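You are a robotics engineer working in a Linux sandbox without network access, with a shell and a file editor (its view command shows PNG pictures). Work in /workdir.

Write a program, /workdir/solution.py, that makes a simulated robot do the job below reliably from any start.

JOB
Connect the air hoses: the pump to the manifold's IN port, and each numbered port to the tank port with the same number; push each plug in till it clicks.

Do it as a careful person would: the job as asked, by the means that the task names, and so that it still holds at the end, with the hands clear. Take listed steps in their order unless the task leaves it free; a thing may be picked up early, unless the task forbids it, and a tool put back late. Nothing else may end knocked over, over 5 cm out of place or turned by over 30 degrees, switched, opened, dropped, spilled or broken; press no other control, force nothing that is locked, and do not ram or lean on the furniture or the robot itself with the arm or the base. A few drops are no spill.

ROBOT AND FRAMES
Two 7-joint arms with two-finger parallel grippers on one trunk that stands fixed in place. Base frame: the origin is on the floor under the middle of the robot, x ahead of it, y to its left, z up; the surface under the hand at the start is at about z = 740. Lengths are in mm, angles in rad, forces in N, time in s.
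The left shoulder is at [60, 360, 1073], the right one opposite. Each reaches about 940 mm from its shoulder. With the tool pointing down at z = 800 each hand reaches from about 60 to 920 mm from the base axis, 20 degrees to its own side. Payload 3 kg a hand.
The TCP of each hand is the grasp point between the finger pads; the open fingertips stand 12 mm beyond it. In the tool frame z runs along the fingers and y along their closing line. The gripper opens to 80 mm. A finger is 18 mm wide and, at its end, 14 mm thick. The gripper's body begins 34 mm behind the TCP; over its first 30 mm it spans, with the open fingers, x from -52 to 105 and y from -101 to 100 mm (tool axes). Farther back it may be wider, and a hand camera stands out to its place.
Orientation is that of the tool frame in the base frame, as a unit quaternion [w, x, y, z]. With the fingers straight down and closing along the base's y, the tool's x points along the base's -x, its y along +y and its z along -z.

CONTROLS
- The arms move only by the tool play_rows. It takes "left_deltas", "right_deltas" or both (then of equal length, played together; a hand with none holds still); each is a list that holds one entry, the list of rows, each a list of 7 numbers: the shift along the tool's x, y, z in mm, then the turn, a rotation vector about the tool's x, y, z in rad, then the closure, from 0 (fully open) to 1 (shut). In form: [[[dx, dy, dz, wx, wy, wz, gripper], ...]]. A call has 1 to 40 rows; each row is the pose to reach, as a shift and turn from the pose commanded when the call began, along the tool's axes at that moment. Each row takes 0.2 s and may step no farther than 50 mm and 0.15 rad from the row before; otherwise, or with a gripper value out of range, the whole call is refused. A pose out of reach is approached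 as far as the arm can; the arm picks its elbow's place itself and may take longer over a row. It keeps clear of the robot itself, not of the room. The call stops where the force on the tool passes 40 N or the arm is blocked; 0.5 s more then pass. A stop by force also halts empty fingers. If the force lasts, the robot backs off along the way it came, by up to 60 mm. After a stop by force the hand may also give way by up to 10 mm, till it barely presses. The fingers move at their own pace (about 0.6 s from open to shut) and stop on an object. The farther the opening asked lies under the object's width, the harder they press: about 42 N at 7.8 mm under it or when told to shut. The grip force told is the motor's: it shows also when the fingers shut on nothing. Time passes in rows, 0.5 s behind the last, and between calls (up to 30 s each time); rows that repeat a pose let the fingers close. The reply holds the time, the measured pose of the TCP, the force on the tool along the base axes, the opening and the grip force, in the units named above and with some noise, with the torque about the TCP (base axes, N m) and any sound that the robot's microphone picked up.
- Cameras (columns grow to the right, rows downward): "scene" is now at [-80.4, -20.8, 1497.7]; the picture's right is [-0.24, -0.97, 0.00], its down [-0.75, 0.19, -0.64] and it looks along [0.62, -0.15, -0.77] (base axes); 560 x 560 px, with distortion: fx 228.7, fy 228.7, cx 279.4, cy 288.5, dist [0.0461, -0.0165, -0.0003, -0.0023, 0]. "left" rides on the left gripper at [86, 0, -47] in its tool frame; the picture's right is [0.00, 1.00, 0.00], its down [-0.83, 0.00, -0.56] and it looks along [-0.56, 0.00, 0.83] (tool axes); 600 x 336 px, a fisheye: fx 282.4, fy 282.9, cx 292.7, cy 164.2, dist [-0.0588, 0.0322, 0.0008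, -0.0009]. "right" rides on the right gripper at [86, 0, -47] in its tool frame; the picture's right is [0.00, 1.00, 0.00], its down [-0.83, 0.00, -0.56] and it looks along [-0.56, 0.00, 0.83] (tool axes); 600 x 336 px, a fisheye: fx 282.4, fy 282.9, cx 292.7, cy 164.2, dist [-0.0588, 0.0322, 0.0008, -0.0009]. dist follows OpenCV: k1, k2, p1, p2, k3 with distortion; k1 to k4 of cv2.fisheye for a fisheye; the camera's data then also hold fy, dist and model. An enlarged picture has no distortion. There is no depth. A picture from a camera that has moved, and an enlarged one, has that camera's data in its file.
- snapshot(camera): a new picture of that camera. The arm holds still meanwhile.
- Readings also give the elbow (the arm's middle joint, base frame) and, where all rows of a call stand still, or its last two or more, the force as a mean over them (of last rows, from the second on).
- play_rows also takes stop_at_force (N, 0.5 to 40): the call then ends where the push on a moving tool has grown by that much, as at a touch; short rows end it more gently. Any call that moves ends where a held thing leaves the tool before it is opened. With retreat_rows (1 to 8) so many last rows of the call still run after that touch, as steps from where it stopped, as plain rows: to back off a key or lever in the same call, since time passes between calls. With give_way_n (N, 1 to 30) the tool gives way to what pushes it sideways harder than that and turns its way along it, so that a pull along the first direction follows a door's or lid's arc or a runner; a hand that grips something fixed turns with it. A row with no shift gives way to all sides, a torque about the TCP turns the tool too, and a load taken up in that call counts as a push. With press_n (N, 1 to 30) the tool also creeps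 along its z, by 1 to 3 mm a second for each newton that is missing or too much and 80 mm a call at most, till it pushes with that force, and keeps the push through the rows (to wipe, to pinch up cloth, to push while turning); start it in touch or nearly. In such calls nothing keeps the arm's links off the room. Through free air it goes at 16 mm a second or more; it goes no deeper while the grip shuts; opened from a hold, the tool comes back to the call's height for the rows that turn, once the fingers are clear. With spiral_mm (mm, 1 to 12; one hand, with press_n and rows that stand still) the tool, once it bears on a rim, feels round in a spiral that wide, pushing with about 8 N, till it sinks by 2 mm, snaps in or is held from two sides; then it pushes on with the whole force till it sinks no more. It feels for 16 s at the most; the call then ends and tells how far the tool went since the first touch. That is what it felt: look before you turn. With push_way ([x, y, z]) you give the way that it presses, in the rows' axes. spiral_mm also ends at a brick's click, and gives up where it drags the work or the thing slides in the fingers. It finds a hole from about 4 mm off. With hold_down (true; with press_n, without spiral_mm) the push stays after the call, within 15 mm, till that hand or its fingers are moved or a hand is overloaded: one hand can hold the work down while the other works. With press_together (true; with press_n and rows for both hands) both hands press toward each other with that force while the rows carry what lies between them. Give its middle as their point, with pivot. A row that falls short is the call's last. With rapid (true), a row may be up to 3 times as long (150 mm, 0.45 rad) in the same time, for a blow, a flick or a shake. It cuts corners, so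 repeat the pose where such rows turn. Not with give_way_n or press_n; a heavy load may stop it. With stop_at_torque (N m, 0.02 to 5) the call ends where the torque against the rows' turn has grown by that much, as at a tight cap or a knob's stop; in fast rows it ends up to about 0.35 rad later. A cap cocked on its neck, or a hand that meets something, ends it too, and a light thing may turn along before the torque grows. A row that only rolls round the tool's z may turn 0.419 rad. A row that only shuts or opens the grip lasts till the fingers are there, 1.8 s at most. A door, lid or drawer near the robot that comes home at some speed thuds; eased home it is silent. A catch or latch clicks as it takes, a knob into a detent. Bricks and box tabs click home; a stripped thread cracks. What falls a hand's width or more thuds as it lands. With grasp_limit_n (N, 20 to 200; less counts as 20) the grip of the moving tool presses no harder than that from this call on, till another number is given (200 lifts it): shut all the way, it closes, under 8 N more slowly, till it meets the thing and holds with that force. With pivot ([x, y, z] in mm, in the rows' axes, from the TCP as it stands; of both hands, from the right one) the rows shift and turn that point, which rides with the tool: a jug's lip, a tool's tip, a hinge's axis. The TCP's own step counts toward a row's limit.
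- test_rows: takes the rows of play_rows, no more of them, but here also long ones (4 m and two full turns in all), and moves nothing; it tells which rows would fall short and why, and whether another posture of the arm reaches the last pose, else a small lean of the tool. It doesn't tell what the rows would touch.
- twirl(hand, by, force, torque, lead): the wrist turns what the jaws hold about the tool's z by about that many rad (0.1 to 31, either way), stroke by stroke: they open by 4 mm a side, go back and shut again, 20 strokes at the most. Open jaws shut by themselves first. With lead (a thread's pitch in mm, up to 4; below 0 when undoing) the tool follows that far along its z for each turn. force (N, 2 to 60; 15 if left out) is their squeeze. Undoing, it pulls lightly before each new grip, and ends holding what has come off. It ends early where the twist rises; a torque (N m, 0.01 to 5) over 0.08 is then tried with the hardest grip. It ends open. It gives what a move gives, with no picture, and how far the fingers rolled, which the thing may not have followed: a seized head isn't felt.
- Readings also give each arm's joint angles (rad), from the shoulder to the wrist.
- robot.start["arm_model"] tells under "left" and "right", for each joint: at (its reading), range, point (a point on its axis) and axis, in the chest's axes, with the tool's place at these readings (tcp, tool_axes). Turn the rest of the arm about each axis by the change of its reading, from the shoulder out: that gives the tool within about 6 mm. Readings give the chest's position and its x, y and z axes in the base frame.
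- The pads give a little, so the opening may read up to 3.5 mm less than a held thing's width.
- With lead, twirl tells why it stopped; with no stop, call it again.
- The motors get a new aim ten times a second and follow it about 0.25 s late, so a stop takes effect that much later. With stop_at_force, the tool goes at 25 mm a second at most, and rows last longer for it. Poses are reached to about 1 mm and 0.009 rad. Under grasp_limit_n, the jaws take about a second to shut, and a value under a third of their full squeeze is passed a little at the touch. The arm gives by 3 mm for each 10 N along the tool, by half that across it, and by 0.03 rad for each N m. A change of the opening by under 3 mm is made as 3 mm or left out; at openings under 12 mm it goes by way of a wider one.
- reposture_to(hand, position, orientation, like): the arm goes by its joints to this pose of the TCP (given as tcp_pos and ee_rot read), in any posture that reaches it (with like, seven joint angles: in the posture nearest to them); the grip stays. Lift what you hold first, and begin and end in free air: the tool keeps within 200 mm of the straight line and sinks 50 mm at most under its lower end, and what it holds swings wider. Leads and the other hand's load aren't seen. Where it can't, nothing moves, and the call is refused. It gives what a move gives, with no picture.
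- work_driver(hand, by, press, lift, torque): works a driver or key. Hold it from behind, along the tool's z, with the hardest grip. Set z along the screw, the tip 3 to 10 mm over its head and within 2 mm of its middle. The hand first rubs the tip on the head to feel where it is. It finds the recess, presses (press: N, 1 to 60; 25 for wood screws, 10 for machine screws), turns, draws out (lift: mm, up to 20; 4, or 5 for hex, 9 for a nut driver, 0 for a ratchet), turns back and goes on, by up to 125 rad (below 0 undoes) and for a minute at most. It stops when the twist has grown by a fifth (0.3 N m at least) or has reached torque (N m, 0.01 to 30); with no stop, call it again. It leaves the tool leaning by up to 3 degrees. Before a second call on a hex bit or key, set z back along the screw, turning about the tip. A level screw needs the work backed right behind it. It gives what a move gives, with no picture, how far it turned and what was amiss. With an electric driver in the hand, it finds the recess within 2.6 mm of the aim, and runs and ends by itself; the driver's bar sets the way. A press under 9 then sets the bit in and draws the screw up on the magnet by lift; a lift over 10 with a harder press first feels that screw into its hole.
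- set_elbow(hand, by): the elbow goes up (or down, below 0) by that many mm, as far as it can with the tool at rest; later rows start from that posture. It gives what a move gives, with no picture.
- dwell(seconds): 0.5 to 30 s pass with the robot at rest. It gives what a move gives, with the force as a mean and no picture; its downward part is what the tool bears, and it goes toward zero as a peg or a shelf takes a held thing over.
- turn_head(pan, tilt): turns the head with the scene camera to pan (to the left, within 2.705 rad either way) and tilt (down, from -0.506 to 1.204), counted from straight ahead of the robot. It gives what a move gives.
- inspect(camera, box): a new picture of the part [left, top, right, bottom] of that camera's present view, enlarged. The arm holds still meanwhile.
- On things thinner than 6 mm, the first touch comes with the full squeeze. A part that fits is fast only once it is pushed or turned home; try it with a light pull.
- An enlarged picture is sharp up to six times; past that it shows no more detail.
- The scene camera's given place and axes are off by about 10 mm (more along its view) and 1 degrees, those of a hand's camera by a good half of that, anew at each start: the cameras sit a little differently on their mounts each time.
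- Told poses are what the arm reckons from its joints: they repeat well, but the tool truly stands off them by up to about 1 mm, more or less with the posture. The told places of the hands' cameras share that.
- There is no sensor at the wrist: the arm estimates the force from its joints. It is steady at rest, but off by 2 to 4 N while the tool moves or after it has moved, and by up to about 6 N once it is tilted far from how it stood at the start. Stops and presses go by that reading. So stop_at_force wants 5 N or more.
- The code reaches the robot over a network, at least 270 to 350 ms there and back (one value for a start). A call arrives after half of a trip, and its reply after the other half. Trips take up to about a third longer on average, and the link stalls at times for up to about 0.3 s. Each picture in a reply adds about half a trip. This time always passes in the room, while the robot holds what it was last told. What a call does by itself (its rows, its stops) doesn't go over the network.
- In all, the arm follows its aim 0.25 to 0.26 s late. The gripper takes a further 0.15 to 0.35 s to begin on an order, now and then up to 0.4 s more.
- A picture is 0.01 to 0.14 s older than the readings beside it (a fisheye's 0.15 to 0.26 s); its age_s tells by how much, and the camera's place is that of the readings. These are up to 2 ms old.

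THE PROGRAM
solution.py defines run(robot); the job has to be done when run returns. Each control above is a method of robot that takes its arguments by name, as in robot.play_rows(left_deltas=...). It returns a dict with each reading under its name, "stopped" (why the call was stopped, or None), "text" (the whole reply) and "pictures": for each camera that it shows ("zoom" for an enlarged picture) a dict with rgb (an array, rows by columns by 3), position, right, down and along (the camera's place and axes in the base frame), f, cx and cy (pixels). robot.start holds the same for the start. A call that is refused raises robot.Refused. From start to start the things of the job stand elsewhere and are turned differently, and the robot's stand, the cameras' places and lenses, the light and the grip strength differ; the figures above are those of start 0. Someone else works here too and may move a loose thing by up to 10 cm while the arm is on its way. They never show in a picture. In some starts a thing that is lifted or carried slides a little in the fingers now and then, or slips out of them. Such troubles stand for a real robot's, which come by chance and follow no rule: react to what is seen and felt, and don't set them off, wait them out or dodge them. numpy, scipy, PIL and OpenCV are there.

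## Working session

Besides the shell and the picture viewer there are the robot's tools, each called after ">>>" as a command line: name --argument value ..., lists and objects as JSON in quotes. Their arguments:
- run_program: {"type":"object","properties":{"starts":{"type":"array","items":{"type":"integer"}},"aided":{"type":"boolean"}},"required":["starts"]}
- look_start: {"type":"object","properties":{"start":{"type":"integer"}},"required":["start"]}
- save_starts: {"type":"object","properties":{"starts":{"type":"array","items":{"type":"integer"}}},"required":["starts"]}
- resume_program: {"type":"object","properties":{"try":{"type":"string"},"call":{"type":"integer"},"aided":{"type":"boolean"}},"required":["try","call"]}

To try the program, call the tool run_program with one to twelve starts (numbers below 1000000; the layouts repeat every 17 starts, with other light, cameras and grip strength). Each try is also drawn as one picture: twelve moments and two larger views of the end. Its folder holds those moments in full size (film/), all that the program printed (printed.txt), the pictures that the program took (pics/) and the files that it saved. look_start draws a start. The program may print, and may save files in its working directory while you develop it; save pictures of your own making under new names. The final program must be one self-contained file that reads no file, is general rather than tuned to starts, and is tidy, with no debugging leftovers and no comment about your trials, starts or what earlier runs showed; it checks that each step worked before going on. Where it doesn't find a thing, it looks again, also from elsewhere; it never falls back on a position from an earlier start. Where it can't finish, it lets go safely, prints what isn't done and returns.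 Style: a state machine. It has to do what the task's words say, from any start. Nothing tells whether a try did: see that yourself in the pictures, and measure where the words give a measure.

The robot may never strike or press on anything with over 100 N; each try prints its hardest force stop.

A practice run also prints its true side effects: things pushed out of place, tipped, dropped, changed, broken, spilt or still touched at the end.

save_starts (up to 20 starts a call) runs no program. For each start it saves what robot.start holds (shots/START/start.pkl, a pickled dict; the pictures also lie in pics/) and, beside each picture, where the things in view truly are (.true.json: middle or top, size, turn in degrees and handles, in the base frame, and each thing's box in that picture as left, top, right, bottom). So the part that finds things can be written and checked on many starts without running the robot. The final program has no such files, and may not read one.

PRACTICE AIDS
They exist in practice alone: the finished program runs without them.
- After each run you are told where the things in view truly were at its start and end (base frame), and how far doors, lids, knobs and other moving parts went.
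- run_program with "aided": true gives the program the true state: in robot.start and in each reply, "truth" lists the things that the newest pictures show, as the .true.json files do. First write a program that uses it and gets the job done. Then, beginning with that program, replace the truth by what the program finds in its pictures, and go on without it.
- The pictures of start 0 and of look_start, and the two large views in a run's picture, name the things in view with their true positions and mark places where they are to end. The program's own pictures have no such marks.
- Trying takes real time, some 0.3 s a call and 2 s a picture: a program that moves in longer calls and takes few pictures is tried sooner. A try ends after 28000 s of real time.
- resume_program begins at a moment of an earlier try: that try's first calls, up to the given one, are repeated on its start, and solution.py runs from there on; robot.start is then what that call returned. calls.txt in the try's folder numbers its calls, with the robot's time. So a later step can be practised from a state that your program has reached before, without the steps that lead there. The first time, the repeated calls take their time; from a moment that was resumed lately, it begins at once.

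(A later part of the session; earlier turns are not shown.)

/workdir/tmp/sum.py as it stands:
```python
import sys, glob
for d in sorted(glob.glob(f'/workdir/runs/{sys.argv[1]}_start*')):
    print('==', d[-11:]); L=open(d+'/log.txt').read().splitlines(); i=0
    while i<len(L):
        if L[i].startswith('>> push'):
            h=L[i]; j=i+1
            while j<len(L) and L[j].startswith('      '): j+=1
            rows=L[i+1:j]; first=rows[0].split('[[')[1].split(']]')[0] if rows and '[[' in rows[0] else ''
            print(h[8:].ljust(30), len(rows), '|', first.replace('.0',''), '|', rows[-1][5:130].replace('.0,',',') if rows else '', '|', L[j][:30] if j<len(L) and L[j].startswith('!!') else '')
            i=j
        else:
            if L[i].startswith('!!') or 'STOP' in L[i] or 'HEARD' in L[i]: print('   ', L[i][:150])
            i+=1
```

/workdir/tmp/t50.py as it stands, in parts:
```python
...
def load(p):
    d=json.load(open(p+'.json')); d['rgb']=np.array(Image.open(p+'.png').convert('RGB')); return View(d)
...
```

```bash
cd /workdir && cp tmp/final_052.py solution.py && md5sum solution.py && python3 tmp/sum.py 053 | cut -c1-170
```

```text
facd85dfc7fba4a6029314b617916efc  solution.py
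== 053_start36
110 206.4 manifold -44.0       7 | 812, -228, -90 |  12.68 0.32 -0.92 [11.2  0.1 -0.3] [-6.9 -1.3  3.4] [[813, -228, -90.0]] [89] [-0.   0.3] heard: snap | 
       HEARD 137 ['heard: thud']
    !! Trouble('injected drop') [658.4  87.4 861.8  -0.    0.1   0.    0. ] [0.3 0.1 1.4] [ 0.8  0.8 -0.2  1.4  0.1  0.8  0.6]
168 319.1 left tank 42.0       7 | 822, 95, -90 |  12.68 0.55 -1.04 [11.   1.2 -0.5] [-3.9  2.4  0.7] [[824, 95, -91.0]] [89] [0.  0.6] heard: snap | 
212 412.2 right tank -42.0     2 | 823, -455, -90 |  8.32 0.66 -0.58 [6.7 0.3 0.3] [-6.2 -1.4  0.7] [[823, -455, -90.0]] [90] [-0.2 -0.2]  | 
    !! Trouble('injected loss') [ 753.4 -497.1  819.9   -0.     0.7   -0.     0. ] [ 0.1 -1.1 -1.1] [-0.5  0.8  0.2  1.9 -0.2 -0.2 -0.1]
236 464.8 right tank -42.0     6 | 823, -455, -90 |  12.46 0.6 -2.65 [10.1 -0.8  0.8] [-9.7 -2.4  5.1] [[824, -455, -90.0]] [89] [-0.1 -0.2] heard: snap | 
    !! Trouble('injected drop') [ 732.9 -278.   847.3   -0.     0.6   -0.     0. ] [ 0.4  0.3 -0.5] [ 0.3  0.6 -0.2  2.1  0.  -0.1  0.2]
    !! Trouble('the right hand has lost its hold') [ 691.4 -279.8  762.3    0.2    0.     0.     0. ] [-3.1  9.   7.6] [ 0.2  0.7 -0.1  1.8  0.1  0.6 -0.2
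    !! Trouble('the next plug is not in sight') [ 649.7 -199.7 1049.7    0.    -0.     0.    26.1] [ 0.3  0.3 -0.3] [ 0.4  0.2 -0.1  1.9  0.   1.1  0.2]
    !! Trouble('the next plug is not in sight') [ 502.4   82.2 1069.9   -0.    -0.3    0.    26.1] [ 0.1  1.2 -0.5] [0.7 0.4 0.1 1.5 0.2 1.5 0.7]
    !! Trouble('the next plug is not in sight') [ 649.9 -200.2 1050.     0.    -0.    -0.    26.1] [-0.7  1.  -1.3] [ 0.4  0.2 -0.1  1.9  0.   1.1  0.2]
    !! Trouble('the next plug is not in sight') [ 502.6   81.8 1069.2   -0.    -0.3    0.    26.1] [-1.2  0.7 -0.7] [0.6 0.4 0.1 1.5 0.2 1.5 0.7]
    !! Trouble('the next plug is not in sight') [ 649.9 -200.8 1050.    -0.    -0.     0.    26.1] [-0.7  1.  -0.4] [ 0.3  0.2 -0.1  1.9  0.   1.1  0.3]
    !! Trouble('the next plug is not in sight') [ 502.5   81.5 1069.3   -0.    -0.3    0.    26.1] [-0.2  0.5 -0.1] [0.6 0.4 0.1 1.5 0.1 1.5 0.7]
    !! Trouble('the next plug is not in sight') [ 649.9 -201.  1050.3    0.     0.     0.    26.1] [ 0.6  1.4 -0.5] [ 0.3  0.2 -0.   1.9  0.   1.1  0.3]
    !! Trouble('the next plug is not in sight') [ 502.6   81.2 1069.3   -0.    -0.3   -0.    26.1] [0.3 1.8 0.2] [0.6 0.4 0.2 1.5 0.1 1.5 0.7]
    !! Trouble('the next plug is not in sight') [ 650.2 -201.  1048.8    0.    -0.     0.    26.1] [-0.5  1.5  1.1] [ 0.3  0.2 -0.   1.9  0.   1.1  0.3]
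    !! Trouble('the next plug is not in sight') [ 502.7   81.2 1069.5   -0.    -0.3   -0.    26.1] [-1.2  1.1 -0.6] [0.5 0.4 0.2 1.5 0.1 1.5 0.7]
    !! Trouble('the next plug is not in sight') [ 650.1 -201.8 1050.3   -0.    -0.     0.    26.1] [-1.7  0.1  0. ] [ 0.2  0.2  0.   1.9 -0.   1.1  0.3]
    !! Trouble('the next plug is not in sight') [ 502.8   81.4 1069.4   -0.    -0.3   -0.    26.1] [-1.6 -0.1  1.2] [0.5 0.4 0.2 1.5 0.1 1.5 0.7]
    !! Trouble('the next plug is not in sight') [ 650.2 -201.1 1050.3   -0.    -0.    -0.    26.1] [-1.1  1.1  0.4] [ 0.2  0.2  0.   1.9 -0.   1.1  0.3]
    !! Trouble('the next plug is not in sight') [ 502.6   81.  1069.4   -0.    -0.3   -0.    26.1] [-1.4  1.1 -0.2] [0.5 0.4 0.3 1.5 0.1 1.5 0.7]
    !! Trouble('the next plug is not in sight') [ 649.7 -201.9 1049.8    0.     0.    -0.    26.1] [-0.8  0.2 -0.1] [ 0.2  0.2  0.1  1.9 -0.   1.1  0.3]
    !! Trouble('the next plug is not in sight') [ 502.4   80.7 1069.1   -0.    -0.3   -0.    26.1] [-1.3  1.6  1.4] [0.5 0.4 0.3 1.5 0.1 1.4 0.8]
    !! Trouble('the next plug is not in sight') [ 650.1 -202.  1050.     0.     0.     0.    26.1] [-0.6  1.8  0.6] [ 0.1  0.2  0.1  1.9 -0.   1.1  0.3]
    !! Trouble('the next plug is not in sight') [ 502.6   80.7 1069.3   -0.    -0.3    0.    26.1] [-0.9 -0.1  0.5] [0.4 0.4 0.4 1.5 0.1 1.4 0.8]
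    !! Trouble('the next plug is not in sight') [ 650.2 -202.1 1050.2    0.    -0.     0.    26.1] [-0.4  0.7 -1.3] [ 0.1  0.2  0.1  1.9 -0.   1.1  0.3]
    !! Trouble('the next plug is not in sight') [ 502.4   80.6 1069.    -0.    -0.3    0.    26.1] [-1.1  0.8 -0.2] [0.4 0.4 0.4 1.5 0.1 1.4 0.8]
    !! Trouble('the next plug is not in sight') [ 650.2 -202.5 1049.8    0.    -0.     0.    26.1] [-0.2  1.4 -0.4] [ 0.1  0.2  0.2  1.9 -0.   1.1  0.3]
    !! Trouble('the next plug is not in sight') [ 502.6   80.4 1069.5   -0.    -0.3   -0.    26.1] [-1.9  1.1  0.2] [0.4 0.4 0.4 1.5 0.1 1.5 0.8]
== 053_start39
    !! Trouble('9 ports are in sight, not ten') [ 649.6 -200.8 1050.     0.     0.     0.    26.3] [ 3.1  1.  -0.2] [ 0.1  0.2  0.1  1.9 -0.   1.1  0.3]
114 206.0 manifold -44.0       11 | 761, -226, -91 |  15.99 0.28 0.83 [13.3 -0.2 -0.5] [-3.6 -1.1 -0.4] [[763, -226, -91.0]] [89] [-0.   0.2] heard: snap | 
       HEARD 145 ['heard: thud']
    !! Trouble('injected drop') [611.4  91.4 862.2  -0.    0.1  -0.    0. ] [ 0.9  0.3 -0.1] [ 0.9  0.7 -0.2  1.6  0.1  0.8  0.6]
174 333.3 left tank 42.0       8 | 777, 97, -91 |  13.56 0.55 -0.7 [12.1  0.2 -0.5] [-4.1  3.5 -1.9] [[778, 97, -92.0]] [92] [0.  0.5] heard: snap | 
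220 430.5 right tank -42.0     2 | 769, -453, -91 |  8.2 0.66 -0.09 [ 6.1 -0.1 -0.3] [-5.3 -1.1 -1.3] [[769, -453, -91.0]] [92] [-0.2 -0.4]  | 
    !! Trouble('injected loss') [ 698.7 -494.6  819.9   -0.     0.7   -0.     0. ] [-0.3  0.  -1.7] [-0.5  0.7  0.2  2.2 -0.2 -0.3 -0.2]
243 481.0 right tank -42.0     9 | 770, -453, -91 |  15.04 0.55 -1.39 [12.2 -0.2 -0.1] [-11.9  -0.4   3.4] [[771, -453, -90.0]] [93] [-0.2 -0.2] heard: snap | 
    !! Trouble('injected drop') [ 681.9 -275.6  848.3   -0.     0.6   -0.     0. ] [ 0.3 -0.3 -1.9] [ 0.4  0.5 -0.3  2.3 -0.  -0.2  0.3]
315 624.7 manifold 0.0         9 | 765, -226, -91 |  14.39 0.3 -1.16 [13.7  0.1 -0. ] [-3.2 -1.4  2.1] [[766, -226, -91.0]] [91] [0.1 0.2] heard: snap | 
353 706.4 manifold 44.0        3 |  |  8.52 0.43 -1.48 [ 7.  -0.1  0.1] [-6.9 -1.1  2.1] [] [88] [-0.  0.]  | 
    !! Trouble('injected loss') [ 708.5 -182.1  825.3   -0.     0.4    0.     0. ] [-0.3 -1.  -1.9] [ 0.5  0.7 -0.2  2.  -0.   0.1  0.4]
369 744.0 manifold 44.0        6 |  |  12.21 0.32 -0.12 [ 9.8  0.2 -1. ] [-7.2 -2.3  1.3] [[768, -226, -91.0]] [89] [0.1 0.2] heard: snap | 
405 813.1 left tank -42.0      7 | 779, 97, -91 |  12.68 0.55 -0.28 [11.   0.1 -0.4] [-5.7 -1.9 -0.9] [[781, 97, -91.0]] [90] [0.1 0.3] heard: snap | 
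       HEARD 430 ['heard: thud']
    !! Trouble('injected drop') [ 604.3 -358.   863.    -0.     0.1    0.     0. ] [ 1.5 -0.2 -2.2] [-0.1  0.3  0.1  2.3 -0.   0.4  0.1]
492 984.9 right tank 42.0      6 | 773, -453, -90 |  12.6 0.6 -1.93 [10.9 -0.1  0.2] [-7.6  0.1  3.6] [[773, -453, -91.0]] [91] [-0.2 -0.3] heard: snap | 
    !! Trouble('injected drop') [ 683.9 -362.7  847.6   -0.     0.6    0.     0. ] [-0.8  0.6 -1.4] [ 0.   0.5 -0.   2.3 -0.  -0.2  0. ]
    !! Trouble("stopped in row 5 (right hand): the force on the tool changed by as much as was asked; the commanded pose now lies on the row's line, as fa
       STOP 562 stopped in row 1 (right hand): the force on the tool passed its limit at 43 N (the readings are from after the stop); the commanded pose i
    !! Trouble('stopped in row 1 (right hand): the force on the tool passed its limit at 43 N (the readings are from after the stop); the commanded pose i
    !! Trouble('neither the plug nor its hose can be gripped') [ 650.1 -200.2 1050.    -0.     0.    -0.    25.9] [ 0.5 -1.3 -2.2] [ 0.2  0.2  0.1  1.9 -0
    !! Trouble('neither the plug nor its hose can be gripped') [ 650.1 -200.2 1050.    -0.     0.    -0.    25.9] [ 0.5 -1.3 -2.2] [ 0.2  0.2  0.1  1.9 -0
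    !! Trouble('neither the plug nor its hose can be gripped') [ 650.1 -200.2 1050.    -0.     0.    -0.    25.9] [ 0.5 -1.3 -2.2] [ 0.2  0.2  0.1  1.9 -0
    !! Trouble('neither the plug nor its hose can be gripped') [ 650.1 -200.2 1050.    -0.     0.    -0.    25.9] [ 0.5 -1.3 -2.2] [ 0.2  0.2  0.1  1.9 -0
    !! Trouble('neither the plug nor its hose can be gripped') [ 650.1 -200.2 1050.    -0.     0.    -0.    25.9] [ 0.5 -1.3 -2.2] [ 0.2  0.2  0.1  1.9 -0
    !! Trouble('neither the plug nor its hose can be gripped') [ 650.1 -200.2 1050.    -0.     0.    -0.    25.9] [ 0.5 -1.3 -2.2] [ 0.2  0.2  0.1  1.9 -0
    !! Trouble('neither the plug nor its hose can be gripped') [ 650.1 -200.2 1050.    -0.     0.    -0.    25.9] [ 0.5 -1.3 -2.2] [ 0.2  0.2  0.1  1.9 -0
    !! Trouble('neither the plug nor its hose can be gripped') [ 650.1 -200.2 1050.    -0.     0.    -0.    25.9] [ 0.5 -1.3 -2.2] [ 0.2  0.2  0.1  1.9 -0
    !! Trouble('neither the plug nor its hose can be gripped') [ 650.1 -200.2 1050.    -0.     0.    -0.    25.9] [ 0.5 -1.3 -2.2] [ 0.2  0.2  0.1  1.9 -0
    !! Trouble('neither the plug nor its hose can be gripped') [ 650.1 -200.2 1050.    -0.     0.    -0.    25.9] [ 0.5 -1.3 -2.2] [ 0.2  0.2  0.1  1.9 -0
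    !! Trouble('neither the plug nor its hose can be gripped') [ 650.1 -200.2 1050.    -0.     0.    -0.    25.9] [ 0.5 -1.3 -2.2] [ 0.2  0.2  0.1  1.9 -0
    !! Trouble('neither the plug nor its hose can be gripped') [ 650.1 -200.2 1050.    -0.     0.    -0.    25.9] [ 0.5 -1.3 -2.2] [ 0.2  0.2  0.1  1.9 -0
    !! Trouble('neither the plug nor its hose can be gripped') [ 650.1 -200.2 1050.    -0.     0.    -0.    25.9] [ 0.5 -1.3 -2.2] [ 0.2  0.2  0.1  1.9 -0
    !! Trouble('neither the plug nor its hose can be gripped') [ 650.1 -200.2 1050.    -0.     0.    -0.    25.9] [ 0.5 -1.3 -2.2] [ 0.2  0.2  0.1  1.9 -0
    !! Trouble('neither the plug nor its hose can be gripped') [ 650.1 -200.2 1050.    -0.     0.    -0.    25.9] [ 0.5 -1.3 -2.2] [ 0.2  0.2  0.1  1.9 -0
    !! Trouble('neither the plug nor its hose can be gripped') [ 650.1 -200.2 1050.    -0.     0.    -0.    25.9] [ 0.5 -1.3 -2.2] [ 0.2  0.2  0.1  1.9 -0
    !! Trouble('neither the plug nor its hose can be gripped') [ 650.1 -200.2 1050.    -0.     0.    -0.    25.9] [ 0.5 -1.3 -2.2] [ 0.2  0.2  0.1  1.9 -0
== 053_start40
109 199.8 manifold -44.0       6 | 821, -235, -90 |  11.74 0.32 -1.67 [10.2 -0.3 -0.2] [-6.7  1.4  0.9] [[823, -235, -90.0]] [90] [-0.   0.3] heard: snap | 
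       HEARD 135 ['heard: thud']
    !! Trouble('injected drop') [665.9  80.5 862.7  -0.    0.1   0.    0. ] [ 0.4 -0.5 -0.5] [ 0.8  0.8 -0.2  1.4  0.1  0.9  0.6]
166 305.5 left tank 42.0       10 | 833, 89, -90 |  15.19 0.55 0.26 [14.4  1.9 -0.6] [-1.8  6.2 -4. ] [[836, 89, -93.0]] [90] [0.1 0.6] heard: snap | 
213 410.1 right tank -42.0     3 | 832, -462, -90 |  9.04 0.64 0.53 [ 7.8 -1.5 -0.3] [-3.5 -3.4 -3.4] [[833, -462, -89.0]] [90] [-0.1 -0.2]  | 
    !! Trouble('injected loss') [ 763.4 -503.3  820.4   -0.     0.6   -0.     0. ] [-1.  -2.2 -1.7] [-0.5  0.8  0.3  1.9 -0.1 -0.2 -0.2]
235 463.9 right tank -42.0     6 | 833, -462, -89 |  12.4 0.6 -1.64 [10.4 -0.5  0.6] [-6.9 -1.5  3.6] [[834, -462, -89.0]] [91] [-0.1 -0.1] heard: snap | 
    !! Trouble('injected drop') [ 743.4 -284.8  847.6   -0.     0.6   -0.     0. ] [ 0.6 -0.2 -2.7] [ 0.3  0.6 -0.2  2.  -0.  -0.1  0.2]
377 711.7 manifold 0.0         7 | 824, -234, -90 |  12.68 0.32 -1.45 [11.   0.1 -0.4] [-5.9  0.5  3.1] [[826, -234, -90.0]] [87] [0.1 0.3] heard: snap | 
411 782.9 manifold 44.0        3 |  |  8.52 0.43 -0.66 [ 5.8  0.4 -0.2] [-10.1  -0.4   0.5] [] [89] [-0.   0.2]  | 
    !! Trouble('injected loss') [ 769.4 -190.3  827.1    0.     0.4    0.     0. ] [-0.6  2.  -2. ] [ 0.4  0.8 -0.2  1.8 -0.   0.2  0.3]
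427 819.9 manifold 44.0        4 |  |  10.2 0.34 -1.58 [ 9.2  0.9 -0.4] [-4.7  1.6  3.3] [[827, -234, -90.0]] [87] [0.  0.3] heard: snap | 
460 881.3 left tank -42.0      9 | 837, 89, -92 |  14.39 0.55 1.09 [12.  -1.2 -0.1] [-6.4 -2.2 -1.9] [[840, 89, -91.0]] [91] [0.1 0.4] heard: snap | 
    !! Trouble('injected drop') [ 667.9 -372.1  862.9    0.     0.1   -0.     0. ] [-0.6  0.2  0.8] [-0.1  0.4  0.1  2.1 -0.1  0.5  0. ]
549 1058.4 right tank 42.0     5 | 836, -462, -89 |  11.04 0.62 -1.13 [8.9 0.6 0.4] [-8.3  2.6  1.1] [[837, -462, -89.0]] [89] [-0.1 -0.2] heard: snap | 
    !! Trouble('injected drop') [ 746.  -371.9  848.    -0.     0.6    0.     0. ] [-1.5  1.5 -1. ] [-0.   0.6  0.   2.   0.  -0.1 -0. ]
    !! Trouble('the next plug is not in sight') [ 650.3 -200.  1050.6    0.     0.     0.    25.7] [ 1.2 -1.8  1.2] [ 0.1  0.2  0.2  1.9 -0.   1.1  0.3]
    !! Trouble('the next plug is not in sight') [ 511.9   75.  1070.5   -0.    -0.3    0.    25.7] [ 3.1 -0.9  0.6] [0.4 0.4 0.4 1.5 0.1 1.5 0.8]
    !! Trouble('the next plug is not in sight') [ 650.  -200.1 1050.     0.    -0.     0.    25.7] [ 1.9 -1.2 -0.8] [ 0.1  0.2  0.2  1.9 -0.   1.1  0.3]
    !! Trouble('the next plug is not in sight') [ 512.2   75.4 1070.3   -0.    -0.3   -0.    25.7] [-1.5 -1.3  0.9] [0.4 0.4 0.4 1.5 0.  1.5 0.8]
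    !! Trouble('the next plug is not in sight') [ 650.  -200.  1050.1   -0.    -0.     0.    25.7] [ 1.6 -1.   0.3] [ 0.1  0.2  0.2  1.9 -0.   1.1  0.3]
    !! Trouble('the next plug is not in sight') [ 511.9   75.1 1070.    -0.    -0.3   -0.    25.7] [0.4 0.  1.1] [0.3 0.4 0.5 1.5 0.  1.5 0.8]
    !! Trouble('the next plug is not in sight') [ 650.4 -200.4 1050.3    0.    -0.    -0.    25.7] [ 0.3 -1.  -0.9] [ 0.   0.2  0.3  1.9 -0.1  1.1  0.3]
    !! Trouble('the next plug is not in sight') [ 511.4   74.9 1070.4   -0.    -0.3    0.    25.7] [-0.4 -2.1 -0.4] [0.3 0.4 0.5 1.5 0.  1.5 0.8]
    !! Trouble('the next plug is not in sight') [ 650.2 -200.3 1050.5    0.    -0.    -0.    25.7] [-0.2  0.1 -0.7] [ 0.   0.2  0.2  1.9 -0.1  1.1  0.3]
    !! Trouble('the next plug is not in sight') [ 511.2   74.8 1070.6   -0.    -0.3    0.    25.7] [ 0.8 -2.6 -0.4] [0.3 0.4 0.5 1.5 0.  1.5 0.8]
    !! Trouble('the next plug is not in sight') [ 650.2 -200.7 1050.2    0.     0.     0.    25.7] [ 1.8 -1.4 -1.2] [-0.   0.2  0.3  1.9 -0.1  1.1  0.3]
    !! Trouble('the next plug is not in sight') [ 511.6   75.1 1070.8   -0.    -0.3   -0.    25.7] [ 1.2 -1.7  0.4] [ 0.3  0.4  0.5  1.5 -0.   1.5  0.8]
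    !! Trouble('the next plug is not in sight') [ 649.5 -200.3 1050.7    0.     0.     0.    25.7] [-0.4 -0.3 -0.2] [-0.1  0.2  0.3  1.9 -0.1  1.1  0.3]
    !! Trouble('the next plug is not in sight') [ 511.4   75.1 1070.9   -0.    -0.3   -0.    25.7] [0.7 0.7 0.4] [ 0.2  0.4  0.6  1.5 -0.   1.5  0.8]
    !! Trouble('the next plug is not in sight') [ 650.1 -200.4 1050.4   -0.     0.     0.    25.7] [ 0.  -2.  -0.5] [ 0.2  0.2  0.   1.9 -0.   1.1  0.3]
    !! Trouble('the next plug is not in sight') [ 511.8   75.3 1069.9   -0.    -0.3   -0.    25.7] [ 0.5 -0.1  1. ] [0.5 0.4 0.3 1.5 0.1 1.5 0.7]
    !! Trouble('the next plug is not in sight') [ 650.  -200.3 1050.7   -0.     0.    -0.    25.7] [ 0.5 -0.3 -0.5] [ 0.2  0.2  0.1  1.9 -0.   1.1  0.3]
    !! Trouble('the next plug is not in sight') [ 511.7   75.2 1070.3   -0.    -0.3    0.    25.7] [ 0.2 -3.8  0. ] [0.5 0.4 0.3 1.5 0.1 1.5 0.7]
    !! Trouble('the next plug is not in sight') [ 649.7 -200.4 1050.2    0.    -0.     0.    25.7] [ 0.6 -0.5 -0.6] [ 0.2  0.2  0.1  1.9 -0.   1.1  0.3]
< truncated lines 110-112 >
....1] [[821, -235, -89.0]] [88] [-0.   0.3] heard: snap | 
       HEARD 138 ['heard: thud']
    !! Trouble('injected drop') [660.1  77.7 863.1   0.    0.1   0.    0. ] [-0.1 -0.4 -2.3] [ 0.8  0.8 -0.2  1.4  0.1  0.8  0.6]
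169 307.3 left tank 42.0       7 | 827, 88, -90 |  12.68 0.55 -1.0 [11.1  1.2 -0. ] [-5.8  1.1 -4.1] [[828, 89, -90.0]] [89] [0.  0.6] heard: snap | 
    !! Trouble('the plug has tipped in the fingers') [ 741.9 -491.3  796.1    0.     0.6    0.    11.7] [-1.7 -1.3 -1.8] [-0.4  0.8  0.2  2.  -0.1 -0.1 -0
242 450.0 right tank -42.0     2 | 833, -462, -89 |  8.38 0.66 -0.3 [ 7.4 -0.4 -0.1] [-8.6 -1.5 -1.5] [[833, -462, -89.0]] [92] [-0.1 -0.2]  | 
    !! Trouble('injected loss') [ 766.4 -504.1  820.5    0.     0.7   -0.     0. ] [-2.  -1.3 -2.3] [-0.5  0.8  0.3  1.9 -0.1 -0.2 -0.2]
265 499.9 right tank -42.0     7 | 833, -462, -89 |  13.22 0.58 -1.89 [10.5 -0.5  0.2] [-10.8   0.9   2.2] [[835, -462, -89.0]] [94] [-0.2 -0.1] heard: snap | 
    !! Trouble('injected drop') [ 742.6 -284.8  848.4    0.     0.6    0.     0. ] [-1.6  0.2 -2.6] [ 0.2  0.6 -0.1  2.  -0.  -0.1  0.2]
371 689.8 manifold 0.0         6 | 822, -234, -89 |  11.74 0.32 -1.35 [10.1  0.2 -0.5] [-8.3 -0.4  0.4] [[823, -234, -89.0]] [88] [0.1 0.3] heard: snap | 
404 756.0 manifold 44.0        3 |  |  8.52 0.43 0.09 [ 6.2  0.3 -0.2] [-6.7  0.8 -1.2] [] [91] [-0.   0.2]  | 
    !! Trouble('injected loss') [ 765.9 -191.5  827.1    0.     0.4   -0.     0. ] [-0.7 -0.3 -2.4] [ 0.4  0.8 -0.2  1.8 -0.   0.2  0.3]
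418 790.7 manifold 44.0        6 |  |  12.21 0.32 -1.63 [10.7  0.2 -0.1] [-9.2 -1.2  0.7] [[825, -234, -90.0]] [90] [0.1 0.3] heard: snap | 
451 856.5 left tank -42.0      7 | 829, 89, -90 |  12.68 0.55 0.0 [10.6 -0.3 -0.4] [-7.7 -3.7 -1.1] [[831, 89, -89.0]] [90] [0.  0.3] heard: snap | 
    !! Trouble('injected drop') [ 668.3 -371.6  863.2    0.     0.1    0.     0. ] [ 0.4 -0.1 -1.4] [-0.2  0.4  0.1  2.1 -0.1  0.5  0. ]
541 1026.7 right tank 42.0     5 | 836, -461, -89 |  11.26 0.62 -0.35 [8.8 0.5 0. ] [-9.9  0.2 -0.6] [[837, -461, -89.0]] [89] [-0.1 -0.2] heard: snap | 
    !! Trouble('injected drop') [ 744.3 -372.8  848.     0.     0.6   -0.     0. ] [-0.1 -0.4 -1.8] [-0.   0.6  0.   2.1  0.1 -0.1 -0.1]
    !! Trouble('neither the plug nor its hose can be gripped') [ 649.7 -200.2 1049.7    0.    -0.     0.    25.5] [ 0.1  0.1 -3. ] [ 0.1  0.2  0.1  1.9 -0
    !! Trouble('neither the plug nor its hose can be gripped') [ 649.7 -200.2 1049.7    0.    -0.     0.    25.5] [ 0.1  0.1 -3. ] [ 0.1  0.2  0.1  1.9 -0
    !! Trouble('neither the plug nor its hose can be gripped') [ 649.7 -200.2 1049.7    0.    -0.     0.    25.5] [ 0.1  0.1 -3. ] [ 0.1  0.2  0.1  1.9 -0
    !! Trouble('neither the plug nor its hose can be gripped') [ 649.7 -200.2 1049.7    0.    -0.     0.    25.5] [ 0.1  0.1 -3. ] [ 0.1  0.2  0.1  1.9 -0
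    !! Trouble('neither the plug nor its hose can be gripped') [ 649.7 -200.2 1049.7    0.    -0.     0.    25.5] [ 0.1  0.1 -3. ] [ 0.1  0.2  0.1  1.9 -0
    !! Trouble('neither the plug nor its hose can be gripped') [ 649.7 -200.2 1049.7    0.    -0.     0.    25.5] [ 0.1  0.1 -3. ] [ 0.1  0.2  0.1  1.9 -0
    !! Trouble('neither the plug nor its hose can be gripped') [ 649.7 -200.2 1049.7    0.    -0.     0.    25.5] [ 0.1  0.1 -3. ] [ 0.1  0.2  0.1  1.9 -0
    !! Trouble('neither the plug nor its hose can be gripped') [ 649.7 -200.2 1049.7    0.    -0.     0.    25.5] [ 0.1  0.1 -3. ] [ 0.1  0.2  0.1  1.9 -0
    !! Trouble('neither the plug nor its hose can be gripped') [ 650.4 -200.4 1050.6    0.     0.     0.    25.8] [ 0.7  1.6 -2.4] [-0.   0.2  0.3  1.9 -0
    !! Trouble('neither the plug nor its hose can be gripped') [ 650.4 -200.4 1050.6    0.     0.     0.    25.8] [ 0.7  1.6 -2.4] [-0.   0.2  0.3  1.9 -0
    !! Trouble('neither the plug nor its hose can be gripped') [ 650.4 -200.4 1050.6    0.     0.     0.    25.8] [ 0.7  1.6 -2.4] [-0.   0.2  0.3  1.9 -0
    !! Trouble('neither the plug nor its hose can be gripped') [ 650.4 -200.4 1050.6    0.     0.     0.    25.8] [ 0.7  1.6 -2.4] [-0.   0.2  0.3  1.9 -0
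    !! Trouble('neither the plug nor its hose can be gripped') [ 650.4 -200.4 1050.6    0.     0.     0.    25.8] [ 0.7  1.6 -2.4] [-0.   0.2  0.3  1.9 -0
    !! Trouble('neither the plug nor its hose can be gripped') [ 650.4 -200.4 1050.6    0.     0.     0.    25.8] [ 0.7  1.6 -2.4] [-0.   0.2  0.3  1.9 -0
    !! Trouble('neither the plug nor its hose can be gripped') [ 650.4 -200.4 1050.6    0.     0.     0.    25.8] [ 0.7  1.6 -2.4] [-0.   0.2  0.3  1.9 -0
    !! Trouble('neither the plug nor its hose can be gripped') [ 650.4 -200.4 1050.6    0.     0.     0.    25.8] [ 0.7  1.6 -2.4] [-0.   0.2  0.3  1.9 -0
    !! Trouble('neither the plug nor its hose can be gripped') [ 650.4 -200.4 1050.6    0.     0.     0.    25.8] [ 0.7  1.6 -2.4] [-0.   0.2  0.3  1.9 -0
    !! Trouble('neither the plug nor its hose can be gripped') [ 650.4 -200.4 1050.6    0.     0.     0.    25.8] [ 0.7  1.6 -2.4] [-0.   0.2  0.3  1.9 -0
    !! Trouble('neither the plug nor its hose can be gripped') [ 650.4 -200.4 1050.6    0.     0.     0.    25.8] [ 0.7  1.6 -2.4] [-0.   0.2  0.3  1.9 -0
== 053_start44
119 227.7 manifold -44.0       9 | 820, -340, -90 |  14.39 0.3 -0.67 [12.7 -0.7 -0.6] [-5.9  0.1  0.8] [[821, -340, -90.0]] [90] [-0.   0.3] heard: snap | 
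       HEARD 147 ['heard: thud']
    !! Trouble('injected drop') [664.8 -23.3 863.9  -0.    0.1  -0.    0. ] [-1.1 -0.3  0. ] [ 0.6  0.7 -0.1  1.7  0.   0.7  0.5]
177 347.6 left tank 42.0       8 | 831, -17, -90 |  13.56 0.55 -1.82 [12.3  0.7 -0.1] [-4.8  3.5  2.8] [[833, -17, -91.0]] [91] [0.1 0.3] heard: snap | 
223 445.6 right tank -42.0     3 | 830, -567, -90 |  9.0 0.64 -0.79 [ 6.2 -0.7  0.1] [-7.5 -1.8  1.7] [[831, -567, -90.0]] [92] [-0.1 -0.1]  | 
    !! Trouble('injected loss') [ 761.8 -608.2  819.5   -0.     0.6    0.     0. ] [-1.7  2.1  0.3] [-0.7  0.9  0.4  1.8 -0.1 -0.  -0.4]
246 501.9 right tank -42.0     3 | 831, -567, -90 |  9.35 0.64 -1.31 [ 6.4 -0.9  0.7] [-9.  -2.4  4.9] [[831, -567, -90.0]] [93] [-0.1 -0.1] heard: snap | 
    !! Trouble('injected drop') [ 741.7 -388.4  847.    -0.     0.6   -0.     0. ] [-1.1  0.9  1.9] [-0.1  0.6  0.1  2.1  0.  -0.1 -0.1]
    !! Trouble("stopped in row 5 (right hand): the force on the tool changed by as much as was asked; the commanded pose now lies on the row's line, as fa
    !! Trouble("stopped in row 5 (right hand): the force on the tool changed by as much as was asked; the commanded pose now lies on the row's line, as fa
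368 714.4 manifold 0.0         8 | 823, -340, -90 |  13.56 0.31 -1.72 [11.4 -0.1 -0.3] [-6.4  2.5  2.9] [[824, -340, -90.0]] [91] [0.1 0.3] heard: snap | 
403 790.9 manifold 44.0        3 |  |  8.52 0.43 -0.22 [ 6.   0.2 -0.5] [-9.9 -1.3  1.6] [] [89] [-0.   0.1]  | 
    !! Trouble('injected loss') [ 767.8 -295.7  827.3    0.     0.4   -0.     0. ] [-0.5  0.1 -0.5] [ 0.1  0.7 -0.1  1.9 -0.   0.1  0.1]
419 828.0 manifold 44.0        4 |  |  10.2 0.34 -2.04 [ 7.9 -0.2 -0.2] [-7.8 -2.   4.1] [[826, -339, -90.0]] [88] [0.  0.2] heard: snap | 
452 890.6 left tank -42.0      10 | 834, -17, -90 |  15.19 0.55 -0.29 [14.7 -3.   0.3] [-5.7 -2.4 -1. ] [[838, -18, -88.0]] [91] [0.1 0.2] heard: snap | 
       HEARD 482 ['heard: thud']
    !! Trouble('injected drop') [ 664.7 -473.5  863.2   -0.     0.1    0.     0. ] [ 0.3 -0.6 -0.4] [-0.4  0.5  0.2  2.  -0.2  0.5 -0.1]
547 1083.3 right tank 42.0     6 | 833, -567, -90 |  12.31 0.6 -2.31 [10.3  0.1  0.2] [-7.1  1.1  6.4] [[834, -567, -90.0]] [93] [-0.3 -0.1] heard: snap | 
    !! Trouble('injected drop') [ 743.7 -476.6  847.8   -0.     0.6   -0.     0. ] [-0.6  1.6 -0.2] [-0.4  0.7  0.2  2.   0.1 -0.1 -0.3]
    !! Trouble("stopped in row 5 (right hand): the force on the tool changed by as much as was asked; the commanded pose now lies on the row's line, as fa
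       STOP 625 stopped in row 1 (right hand): the force on the tool passed its limit at 46 N (the readings are from after the stop); the commanded pose i
    !! Trouble('stopped in row 1 (right hand): the force on the tool passed its limit at 46 N (the readings are from after the stop); the commanded pose i
    !! Trouble('the port is not where it was') [ 745.  -475.8  818.1   -0.     0.6   -0.    11.6] [-4.1  0.4  1.7] [-0.4  0.7  0.2  2.   0.1 -0.1 -0.3]
    !! Trouble('the port is not where it was') [ 746.8 -475.8  816.7    0.     0.6    0.    11.6] [-0.1 -0.8  0.8] [-0.4  0.7  0.2  2.   0.1 -0.1 -0.3]
    !! Trouble('the port is not where it was') [ 745.3 -476.   817.4   -0.     0.6   -0.    11.6] [-0.9  1.7  0.9] [-0.4  0.7  0.2  2.   0.1 -0.1 -0.3]
    !! Trouble("stopped in row 5 (right hand): the force on the tool changed by as much as was asked; the commanded pose now lies on the row's line, as fa
    !! Trouble("stopped in row 5 (right hand): the force on the tool changed by as much as was asked; the commanded pose now lies on the row's line, as fa
       STOP 1138 stopped in row 1 (right hand): the force on the tool passed its limit at 40 N (the readings are from after the stop); the commanded pose 
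    !! Trouble('stopped in row 1 (right hand): the force on the tool passed its limit at 40 N (the readings are from after the stop); the commanded pose i
    !! Trouble('the right hand has lost its hold') [ 550.5 -309.5  757.8    1.6   -0.    -0.     0. ] [ 5.  -0.4  8.4] [-0.2  0.5  0.2  2.4 -0.4  0.3 -1.2
    !! Trouble("stopped in row 5 (right hand): the force on the tool changed by as much as was asked; the commanded pose now lies on the row's line, as fa
    !! Trouble("stopped in row 5 (right hand): the force on the tool changed by as much as was asked; the commanded pose now lies on the row's line, as fa
== 053_start46
108 206.6 manifold -44.0       7 | 762, -228, -90 |  12.68 0.32 -1.85 [11.   0.3 -0.8] [-6.5  0.8  3.1] [[764, -228, -90.0]] [89] [-0.   0.2] heard: snap | 
       HEARD 134 ['heard: thud']
    !! Trouble('injected drop') [605.   86.6 862.1   0.    0.1   0.    0. ] [ 0.2  0.8 -0.1] [ 0.9  0.7 -0.2  1.6  0.1  0.7  0.7]
162 315.5 left tank 42.0       8 | 773, 95, -90 |  13.56 0.55 -0.17 [11.5  0.9 -0.5] [-6.2  2.5 -3. ] [[774, 96, -91.0]] [90] [0.1 0.4] heard: snap | 
208 413.3 right tank -42.0     2 | 773, -455, -90 |  8.18 0.66 -0.69 [ 6.  -0.1  0.3] [-5.8 -2.   1.8] [[773, -455, -90.0]] [91] [-0.2 -0.4]  | 
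    !! Trouble('injected loss') [ 703.3 -495.8  819.9    0.     0.7    0.     0. ] [ 2.7  1.5 -1.2] [-0.5  0.7  0.3  2.1 -0.2 -0.3 -0.2]
229 461.6 right tank -42.0     7 | 774, -455, -90 |  13.29 0.58 -2.31 [11.1 -0.3  0.7] [-6.5  1.7  4.8] [[775, -455, -89.0]] [92] [-0.2 -0.2] heard: snap | 
    !! Trouble('injected drop') [ 680.  -278.5  848.3   -0.     0.6   -0.     0. ] [ 1.5  0.7 -0.6] [ 0.4  0.5 -0.2  2.3 -0.  -0.2  0.2]
    !! Trouble("stopped in row 5 (right hand): the force on the tool changed by as much as was asked; the commanded pose now lies on the row's line, as fa
    !! Trouble('the next plug is not in sight') [ 649.9 -199.9 1049.6    0.     0.     0.    25.9] [ 2.5  0.  -0.7] [ 0.4  0.2 -0.2  1.9  0.   1.1  0.2]
    !! Trouble('the next plug is not in sight') [ 450.4   80.2 1068.6   -0.    -0.3    0.    25.9] [ 1.4 -0.7  0.2] [0.6 0.3 0.1 1.7 0.2 1.4 0.7]
    !! Trouble('the next plug is not in sight') [ 650.2 -200.6 1049.1   -0.    -0.     0.    25.9] [ 1.1  0.1 -0.2] [ 0.3  0.2 -0.1  1.9  0.   1.1  0.3]
    !! Trouble('the next plug is not in sight') [ 450.4   79.7 1068.3    0.    -0.3    0.    25.9] [ 0.1 -0.1  0.5] [0.6 0.3 0.2 1.7 0.2 1.4 0.7]
    !! Trouble('the next plug is not in sight') [ 650.1 -200.4 1049.5    0.    -0.    -0.    25.9] [ 1.2 -0.5 -0.8] [ 0.3  0.2 -0.   1.9  0.   1.1  0.3]
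    !! Trouble('the next plug is not in sight') [ 449.9   79.9 1068.     0.    -0.3   -0.    25.9] [ 1.3  0.9 -0.1] [0.6 0.3 0.2 1.7 0.2 1.4 0.8]
392 738.4 manifold 0.0         7 | 765, -227, -90 |  12.68 0.32 -0.79 [10.2  0.3 -0.3] [-4.6 -0.6  1.2] [[766, -227, -90.0]] [91] [0.1 0.2] heard: snap | 
428 812.7 manifold 44.0        3 |  |  8.52 0.43 -1.4 [ 6.6  0.1 -0. ] [-6.3  0.7  1.7] [] [90] [-0.  0.]  | 
    !! Trouble('injected loss') [ 709.1 -184.   825.6    0.     0.4    0.     0. ] [ 1.1  0.7 -0.1] [ 0.5  0.6 -0.2  2.  -0.   0.1  0.4]
444 849.5 manifold 44.0        8 |  |  13.97 0.3 -0.43 [12.1  0.1 -0.6] [-5.2  2.4  1.7] [[768, -227, -90.0]] [88] [0.1 0.2] heard: snap | 
481 926.3 left tank -42.0      8 | 776, 96, -91 |  13.56 0.55 0.3 [11.3 -0.9 -0.4] [-6.  -0.7 -2. ] [[777, 95, -90.0]] [91] [0.1 0.2] heard: snap | 
       HEARD 509 ['heard: thud']
    !! Trouble('injected drop') [ 609.  -363.4  862.7   -0.     0.1   -0.     0. ] [ 0.7  1.2 -0.2] [-0.1  0.3  0.1  2.3 -0.1  0.4  0.1]
573 1109.3 right tank 42.0     6 | 777, -455, -89 |  12.24 0.6 -2.67 [9.9 0.2 0.3] [-6.   2.8  5.7] [[777, -455, -90.0]] [92] [-0.2 -0.3] heard: snap | 
    !! Trouble('injected drop') [ 686.9 -365.8  847.9   -0.     0.6    0.     0. ] [ 2.1 -0.1  0.3] [-0.   0.5  0.   2.3  0.  -0.2 -0. ]
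    !! Trouble("stopped in row 5 (right hand): the force on the tool changed by as much as was asked; the commanded pose now lies on the row's line, as fa
    !! Trouble('the next plug is not in sight') [ 650.6 -199.9 1049.7    0.    -0.    -0.    25.9] [-0.2 -0.2  0.6] [ 0.2  0.2  0.   1.9 -0.   1.1  0.3]
    !! Trouble('the next plug is not in sight') [ 450.3   80.1 1069.6    0.    -0.3   -0.    25.9] [0.3 0.2 0.3] [0.5 0.3 0.3 1.7 0.1 1.4 0.8]
    !! Trouble('the next plug is not in sight') [ 649.9 -199.9 1049.5    0.    -0.     0.    25.9] [ 1.6 -0.3 -0.1] [ 0.2  0.2  0.1  1.9 -0.   1.1  0.3]
    !! Trouble('the next plug is not in sight') [ 450.3   80.3 1068.7   -0.    -0.3    0.    25.9] [ 1.2 -0.3  0.4] [0.4 0.3 0.4 1.7 0.1 1.4 0.8]
    !! Trouble('the next plug is not in sight') [ 650.2 -200.6 1050.1    0.    -0.     0.    25.9] [ 1.5  0.6 -0.1] [ 0.1  0.2  0.1  1.9 -0.   1.1  0.3]
    !! Trouble('the next plug is not in sight') [ 450.    80.3 1068.6   -0.    -0.3   -0.    25.9] [ 2.4 -0.8  0.1] [0.4 0.3 0.4 1.7 0.1 1.4 0.8]
    !! Trouble('the next plug is not in sight') [ 649.9 -200.4 1049.7   -0.    -0.    -0.    25.9] [ 2.5 -0.2 -0.3] [ 0.1  0.2  0.2  1.9 -0.   1.1  0.3]
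    !! Trouble('the next plug is not in sight') [ 450.1   79.9 1068.8   -0.    -0.3   -0.    25.9] [ 0.3 -0.3  0.4] [0.4 0.3 0.5 1.7 0.1 1.4 0.8]
    !! Trouble('the next plug is not in sight') [ 650.2 -200.1 1050.     0.    -0.    -0.    25.9] [ 1.8 -0.7  0.1] [ 0.1  0.2  0.2  1.9 -0.1  1.1  0.3]
    !! Trouble('the next plug is not in sight') [ 450.1   80.4 1068.8    0.    -0.3    0.    25.9] [ 1.  -0.9  1. ] [0.3 0.3 0.5 1.7 0.1 1.4 0.8]
    !! Trouble('the next plug is not in sight') [ 649.9 -200.8 1049.7    0.    -0.     0.    25.9] [ 0.8  0.  -0.5] [ 0.   0.2  0.3  1.9 -0.1  1.1  0.3]
    !! Trouble('the next plug is not in sight') [ 450.3   80.  1069.2    0.    -0.3    0.    25.9] [-0.3  0.   0.9] [0.3 0.3 0.6 1.7 0.1 1.4 0.8]
```

```bash
cd /workdir && python3 - <<'E'
from PIL import Image, ImageDraw
import glob, json
W=Image.new('RGB',(1800,1200))
for k,s in enumerate([36,39,40,43,44,46]):
    fs=sorted(glob.glob(f'runs/053_start{s}/pics/*_zoom.png'),key=lambda f:int(f.split('/')[-1].split('_')[0]))
    sc=[f for f in fs if json.load(open(f[:-4]+'.json'))['position'][2]>1400]
    f=sc[-2]; print(s,f)
    W.paste(Image.open(f).convert('RGB').resize((600,600),Image.LANCZOS),((k%3)*600,(k//3)*600))
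    ImageDraw.Draw(W).text(((k%3)*600+5,(k//3)*600+580),f'start {s}',fill=(255,255,0))
W.save('tmp/m.png')
E
for s in 43 36; do echo == $s; grep -v "^      \|hold\|pitch\|repost" runs/053_start$s/log.txt | awk '/FAULT [37]/{p=1} p' | cut -c1-150 | grep -v "^>> \(survey\|recover\|pick\|free\)" | uniq | head -48; done
```

```text
36 runs/053_start36/pics/491_zoom.png
39 runs/053_start39/pics/706_zoom.png
40 runs/053_start40/pics/807_zoom.png
43 runs/053_start43/pics/729_zoom.png
44 runs/053_start44/pics/1267_zoom.png
46 runs/053_start46/pics/772_zoom.png
== 43
   FAULT 3
!! Trouble('injected drop') [ 742.6 -284.8  848.4    0.     0.6    0.     0. ] [-1.6  0.2 -2.6] [ 0.2  0.6 -0.1  2.  -0.  -0.1  0.2]
hoses 7 [[(277, -268, -90), (277, 269, 90)], [(332, -267, -90), (332, 270, 90)], [(387, -267, -90), (386, 269, 90)]] mate (-5, -54, 0)
   carry 6.0 {'right': (82, -55, 6)} {'right': (129, -35, 110)}
hoses 7 [[(277, -268, -90), (277, 269, 90)], [(332, -267, -90), (332, 270, 90)], [(387, -267, -90), (386, 269, 90)]] mate (95, 22, 48)
   carry 6.0 {'right': (122, -7, 50)} {'right': (146, 9, 110)}
hoses 7 [[(277, -268, -90), (277, 269, 90)], [(332, -267, -90), (332, 270, 90)], [(387, -267, -90), (386, 269, 90)]] mate (126, 62, 69)
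   carry 6.0 {'right': (141, 25, 67)} {'right': (156, 24, 110)}
hoses 7 [[(277, -268, -90), (277, 269, 90)], [(332, -267, -90), (332, 270, 90)], [(387, -267, -90), (386, 269, 90)]] mate (142, 77, 73)
>> sight_port 360 673.7
>> line_up 365 681.4
>> regrip 371 689.8
>> push 371 689.8 manifold 0.0
>> release 377 714.1
hoses 6 [[(277, -268, -90), (277, 269, 90)], [(332, -267, -90), (332, 270, 90)], [(387, -267, -90), (386, 269, 90)]] mate None
>> sight_port 392 738.2
>> line_up 397 746.2
>> regrip 404 756.0
>> push 404 756.0 manifold 44.0
   FAULT 4
!! Trouble('injected loss') [ 765.9 -191.5  827.1    0.     0.4   -0.     0. ] [-0.7 -0.3 -2.4] [ 0.4  0.8 -0.2  1.8 -0.   0.2  0.3]
hoses 5 [[(332, -267, -90), (332, 270, 88)], [(387, -267, -90), (386, 269, 90)]] mate None
>> take_at_port 413 777.4
>> regrip 418 790.7
>> push 418 790.7 manifold 44.0
>> release 424 814.8
hoses 5 [[(332, -267, -90), (332, 270, 88)], [(387, -267, -90), (386, 269, 90)]] mate (279, 415, 86)
>> sight_port 439 839.0
>> line_up 444 846.9
>> regrip 451 856.5
>> push 451 856.5 left tank -42.0
>> release 458 884.8
hoses 4 [[(332, -267, -90), (332, 270, 88)], [(387, -267, -90), (386, 269, 90)]] mate None
>> sight_port 476 913.7
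   FAULT 6
!! Trouble('injected drop') [ 668.3 -371.6  863.2    0.     0.1    0.     0. ] [ 0.4 -0.1 -1.4] [-0.2  0.4  0.1  2.1 -0.1  0.5  0. ]
hoses 4 [[(101, -167, -34), (337, 283, 95)], [(387, -267, -90), (386, 269, 90)]] mate None
   carry 13.0 {'right': (103, -166, 145)} {'right': (269, -162, 101)}
hoses 4 [[(270, -160, -75), (347, 363, 84)], [(387, -267, -90), (386, 269, 90)]] mate None
>> sight_port 521 993.1
>> line_up 526 1000.8
>> regrip 533 1010.6
>> push 541 1026.7 right tank 42.0
>> release 546 1046.9
hoses 3 [[(387, -267, -90), (386, 269, 90)]] mate (330, 200, 113)
>> sight_port 563 1074.5
   FAULT 7
!! Trouble('injected drop') [ 744.3 -372.8  848.     0.     0.6   -0.     0. ] [-0.1 -0.4 -1.8] [-0.   0.6  0.   2.1  0.1 -0.1 -0.1]
== 36
   FAULT 3
!! Trouble('injected drop') [ 732.9 -278.   847.3   -0.     0.6   -0.     0. ] [ 0.4  0.3 -0.5] [ 0.3  0.6 -0.2  2.1  0.  -0.1  0.2]
hoses 7 [[(277, -268, -91), (274, 270, 89)], [(331, -268, -90), (329, 270, 90)], [(386, -268, -90), (384, 270, 90)]] mate (-2, -44, 8)
   carry 6.0 {'right': (84, -58, 13)} {'right': (129, -34, 109)}
!! Trouble('the next plug is not in sight') [ 649.7 -199.7 1049.7    0.    -0.     0.    26.1] [ 0.3  0.3 -0.3] [ 0.4  0.2 -0.1  1.9  0.   1.1  0.2]
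!! Trouble('the next plug is not in sight') [ 502.4   82.2 1069.9   -0.    -0.3    0.    26.1] [ 0.1  1.2 -0.5] [0.7 0.4 0.1 1.5 0.2 1.5 0.7]
!! Trouble('the next plug is not in sight') [ 649.9 -200.2 1050.     0.    -0.    -0.    26.1] [-0.7  1.  -1.3] [ 0.4  0.2 -0.1  1.9  0.   1.1  0.2]
!! Trouble('the next plug is not in sight') [ 502.6   81.8 1069.2   -0.    -0.3    0.    26.1] [-1.2  0.7 -0.7] [0.6 0.4 0.1 1.5 0.2 1.5 0.7]
!! Trouble('the next plug is not in sight') [ 649.9 -200.8 1050.    -0.    -0.     0.    26.1] [-0.7  1.  -0.4] [ 0.3  0.2 -0.1  1.9  0.   1.1  0.3]
!! Trouble('the next plug is not in sight') [ 502.5   81.5 1069.3   -0.    -0.3    0.    26.1] [-0.2  0.5 -0.1] [0.6 0.4 0.1 1.5 0.1 1.5 0.7]
!! Trouble('the next plug is not in sight') [ 649.9 -201.  1050.3    0.     0.     0.    26.1] [ 0.6  1.4 -0.5] [ 0.3  0.2 -0.   1.9  0.   1.1  0.3]
!! Trouble('the next plug is not in sight') [ 502.6   81.2 1069.3   -0.    -0.3   -0.    26.1] [0.3 1.8 0.2] [0.6 0.4 0.2 1.5 0.1 1.5 0.7]
!! Trouble('the next plug is not in sight') [ 650.2 -201.  1048.8    0.    -0.     0.    26.1] [-0.5  1.5  1.1] [ 0.3  0.2 -0.   1.9  0.   1.1  0.3]
!! Trouble('the next plug is not in sight') [ 502.7   81.2 1069.5   -0.    -0.3   -0.    26.1] [-1.2  1.1 -0.6] [0.5 0.4 0.2 1.5 0.1 1.5 0.7]
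!! Trouble('the next plug is not in sight') [ 650.1 -201.8 1050.3   -0.    -0.     0.    26.1] [-1.7  0.1  0. ] [ 0.2  0.2  0.   1.9 -0.   1.1  0.3]
!! Trouble('the next plug is not in sight') [ 502.8   81.4 1069.4   -0.    -0.3   -0.    26.1] [-1.6 -0.1  1.2] [0.5 0.4 0.2 1.5 0.1 1.5 0.7]
!! Trouble('the next plug is not in sight') [ 650.2 -201.1 1050.3   -0.    -0.    -0.    26.1] [-1.1  1.1  0.4] [ 0.2  0.2  0.   1.9 -0.   1.1  0.3]
!! Trouble('the next plug is not in sight') [ 502.6   81.  1069.4   -0.    -0.3   -0.    26.1] [-1.4  1.1 -0.2] [0.5 0.4 0.3 1.5 0.1 1.5 0.7]
!! Trouble('the next plug is not in sight') [ 649.7 -201.9 1049.8    0.     0.    -0.    26.1] [-0.8  0.2 -0.1] [ 0.2  0.2  0.1  1.9 -0.   1.1  0.3]
!! Trouble('the next plug is not in sight') [ 502.4   80.7 1069.1   -0.    -0.3   -0.    26.1] [-1.3  1.6  1.4] [0.5 0.4 0.3 1.5 0.1 1.4 0.8]
!! Trouble('the next plug is not in sight') [ 650.1 -202.  1050.     0.     0.     0.    26.1] [-0.6  1.8  0.6] [ 0.1  0.2  0.1  1.9 -0.   1.1  0.3]
!! Trouble('the next plug is not in sight') [ 502.6   80.7 1069.3   -0.    -0.3    0.    26.1] [-0.9 -0.1  0.5] [0.4 0.4 0.4 1.5 0.1 1.4 0.8]
!! Trouble('the next plug is not in sight') [ 650.2 -202.1 1050.2    0.    -0.     0.    26.1] [-0.4  0.7 -1.3] [ 0.1  0.2  0.1  1.9 -0.   1.1  0.3]
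!! Trouble('the next plug is not in sight') [ 502.4   80.6 1069.    -0.    -0.3    0.    26.1] [-1.1  0.8 -0.2] [0.4 0.4 0.4 1.5 0.1 1.4 0.8]
!! Trouble('the next plug is not in sight') [ 650.2 -202.5 1049.8    0.    -0.     0.    26.1] [-0.2  1.4 -0.4] [ 0.1  0.2  0.2  1.9 -0.   1.1  0.3]
!! Trouble('the next plug is not in sight') [ 502.6   80.4 1069.5   -0.    -0.3   -0.    26.1] [-1.9  1.1  0.2] [0.4 0.4 0.4 1.5 0.1 1.5 0.8]
```

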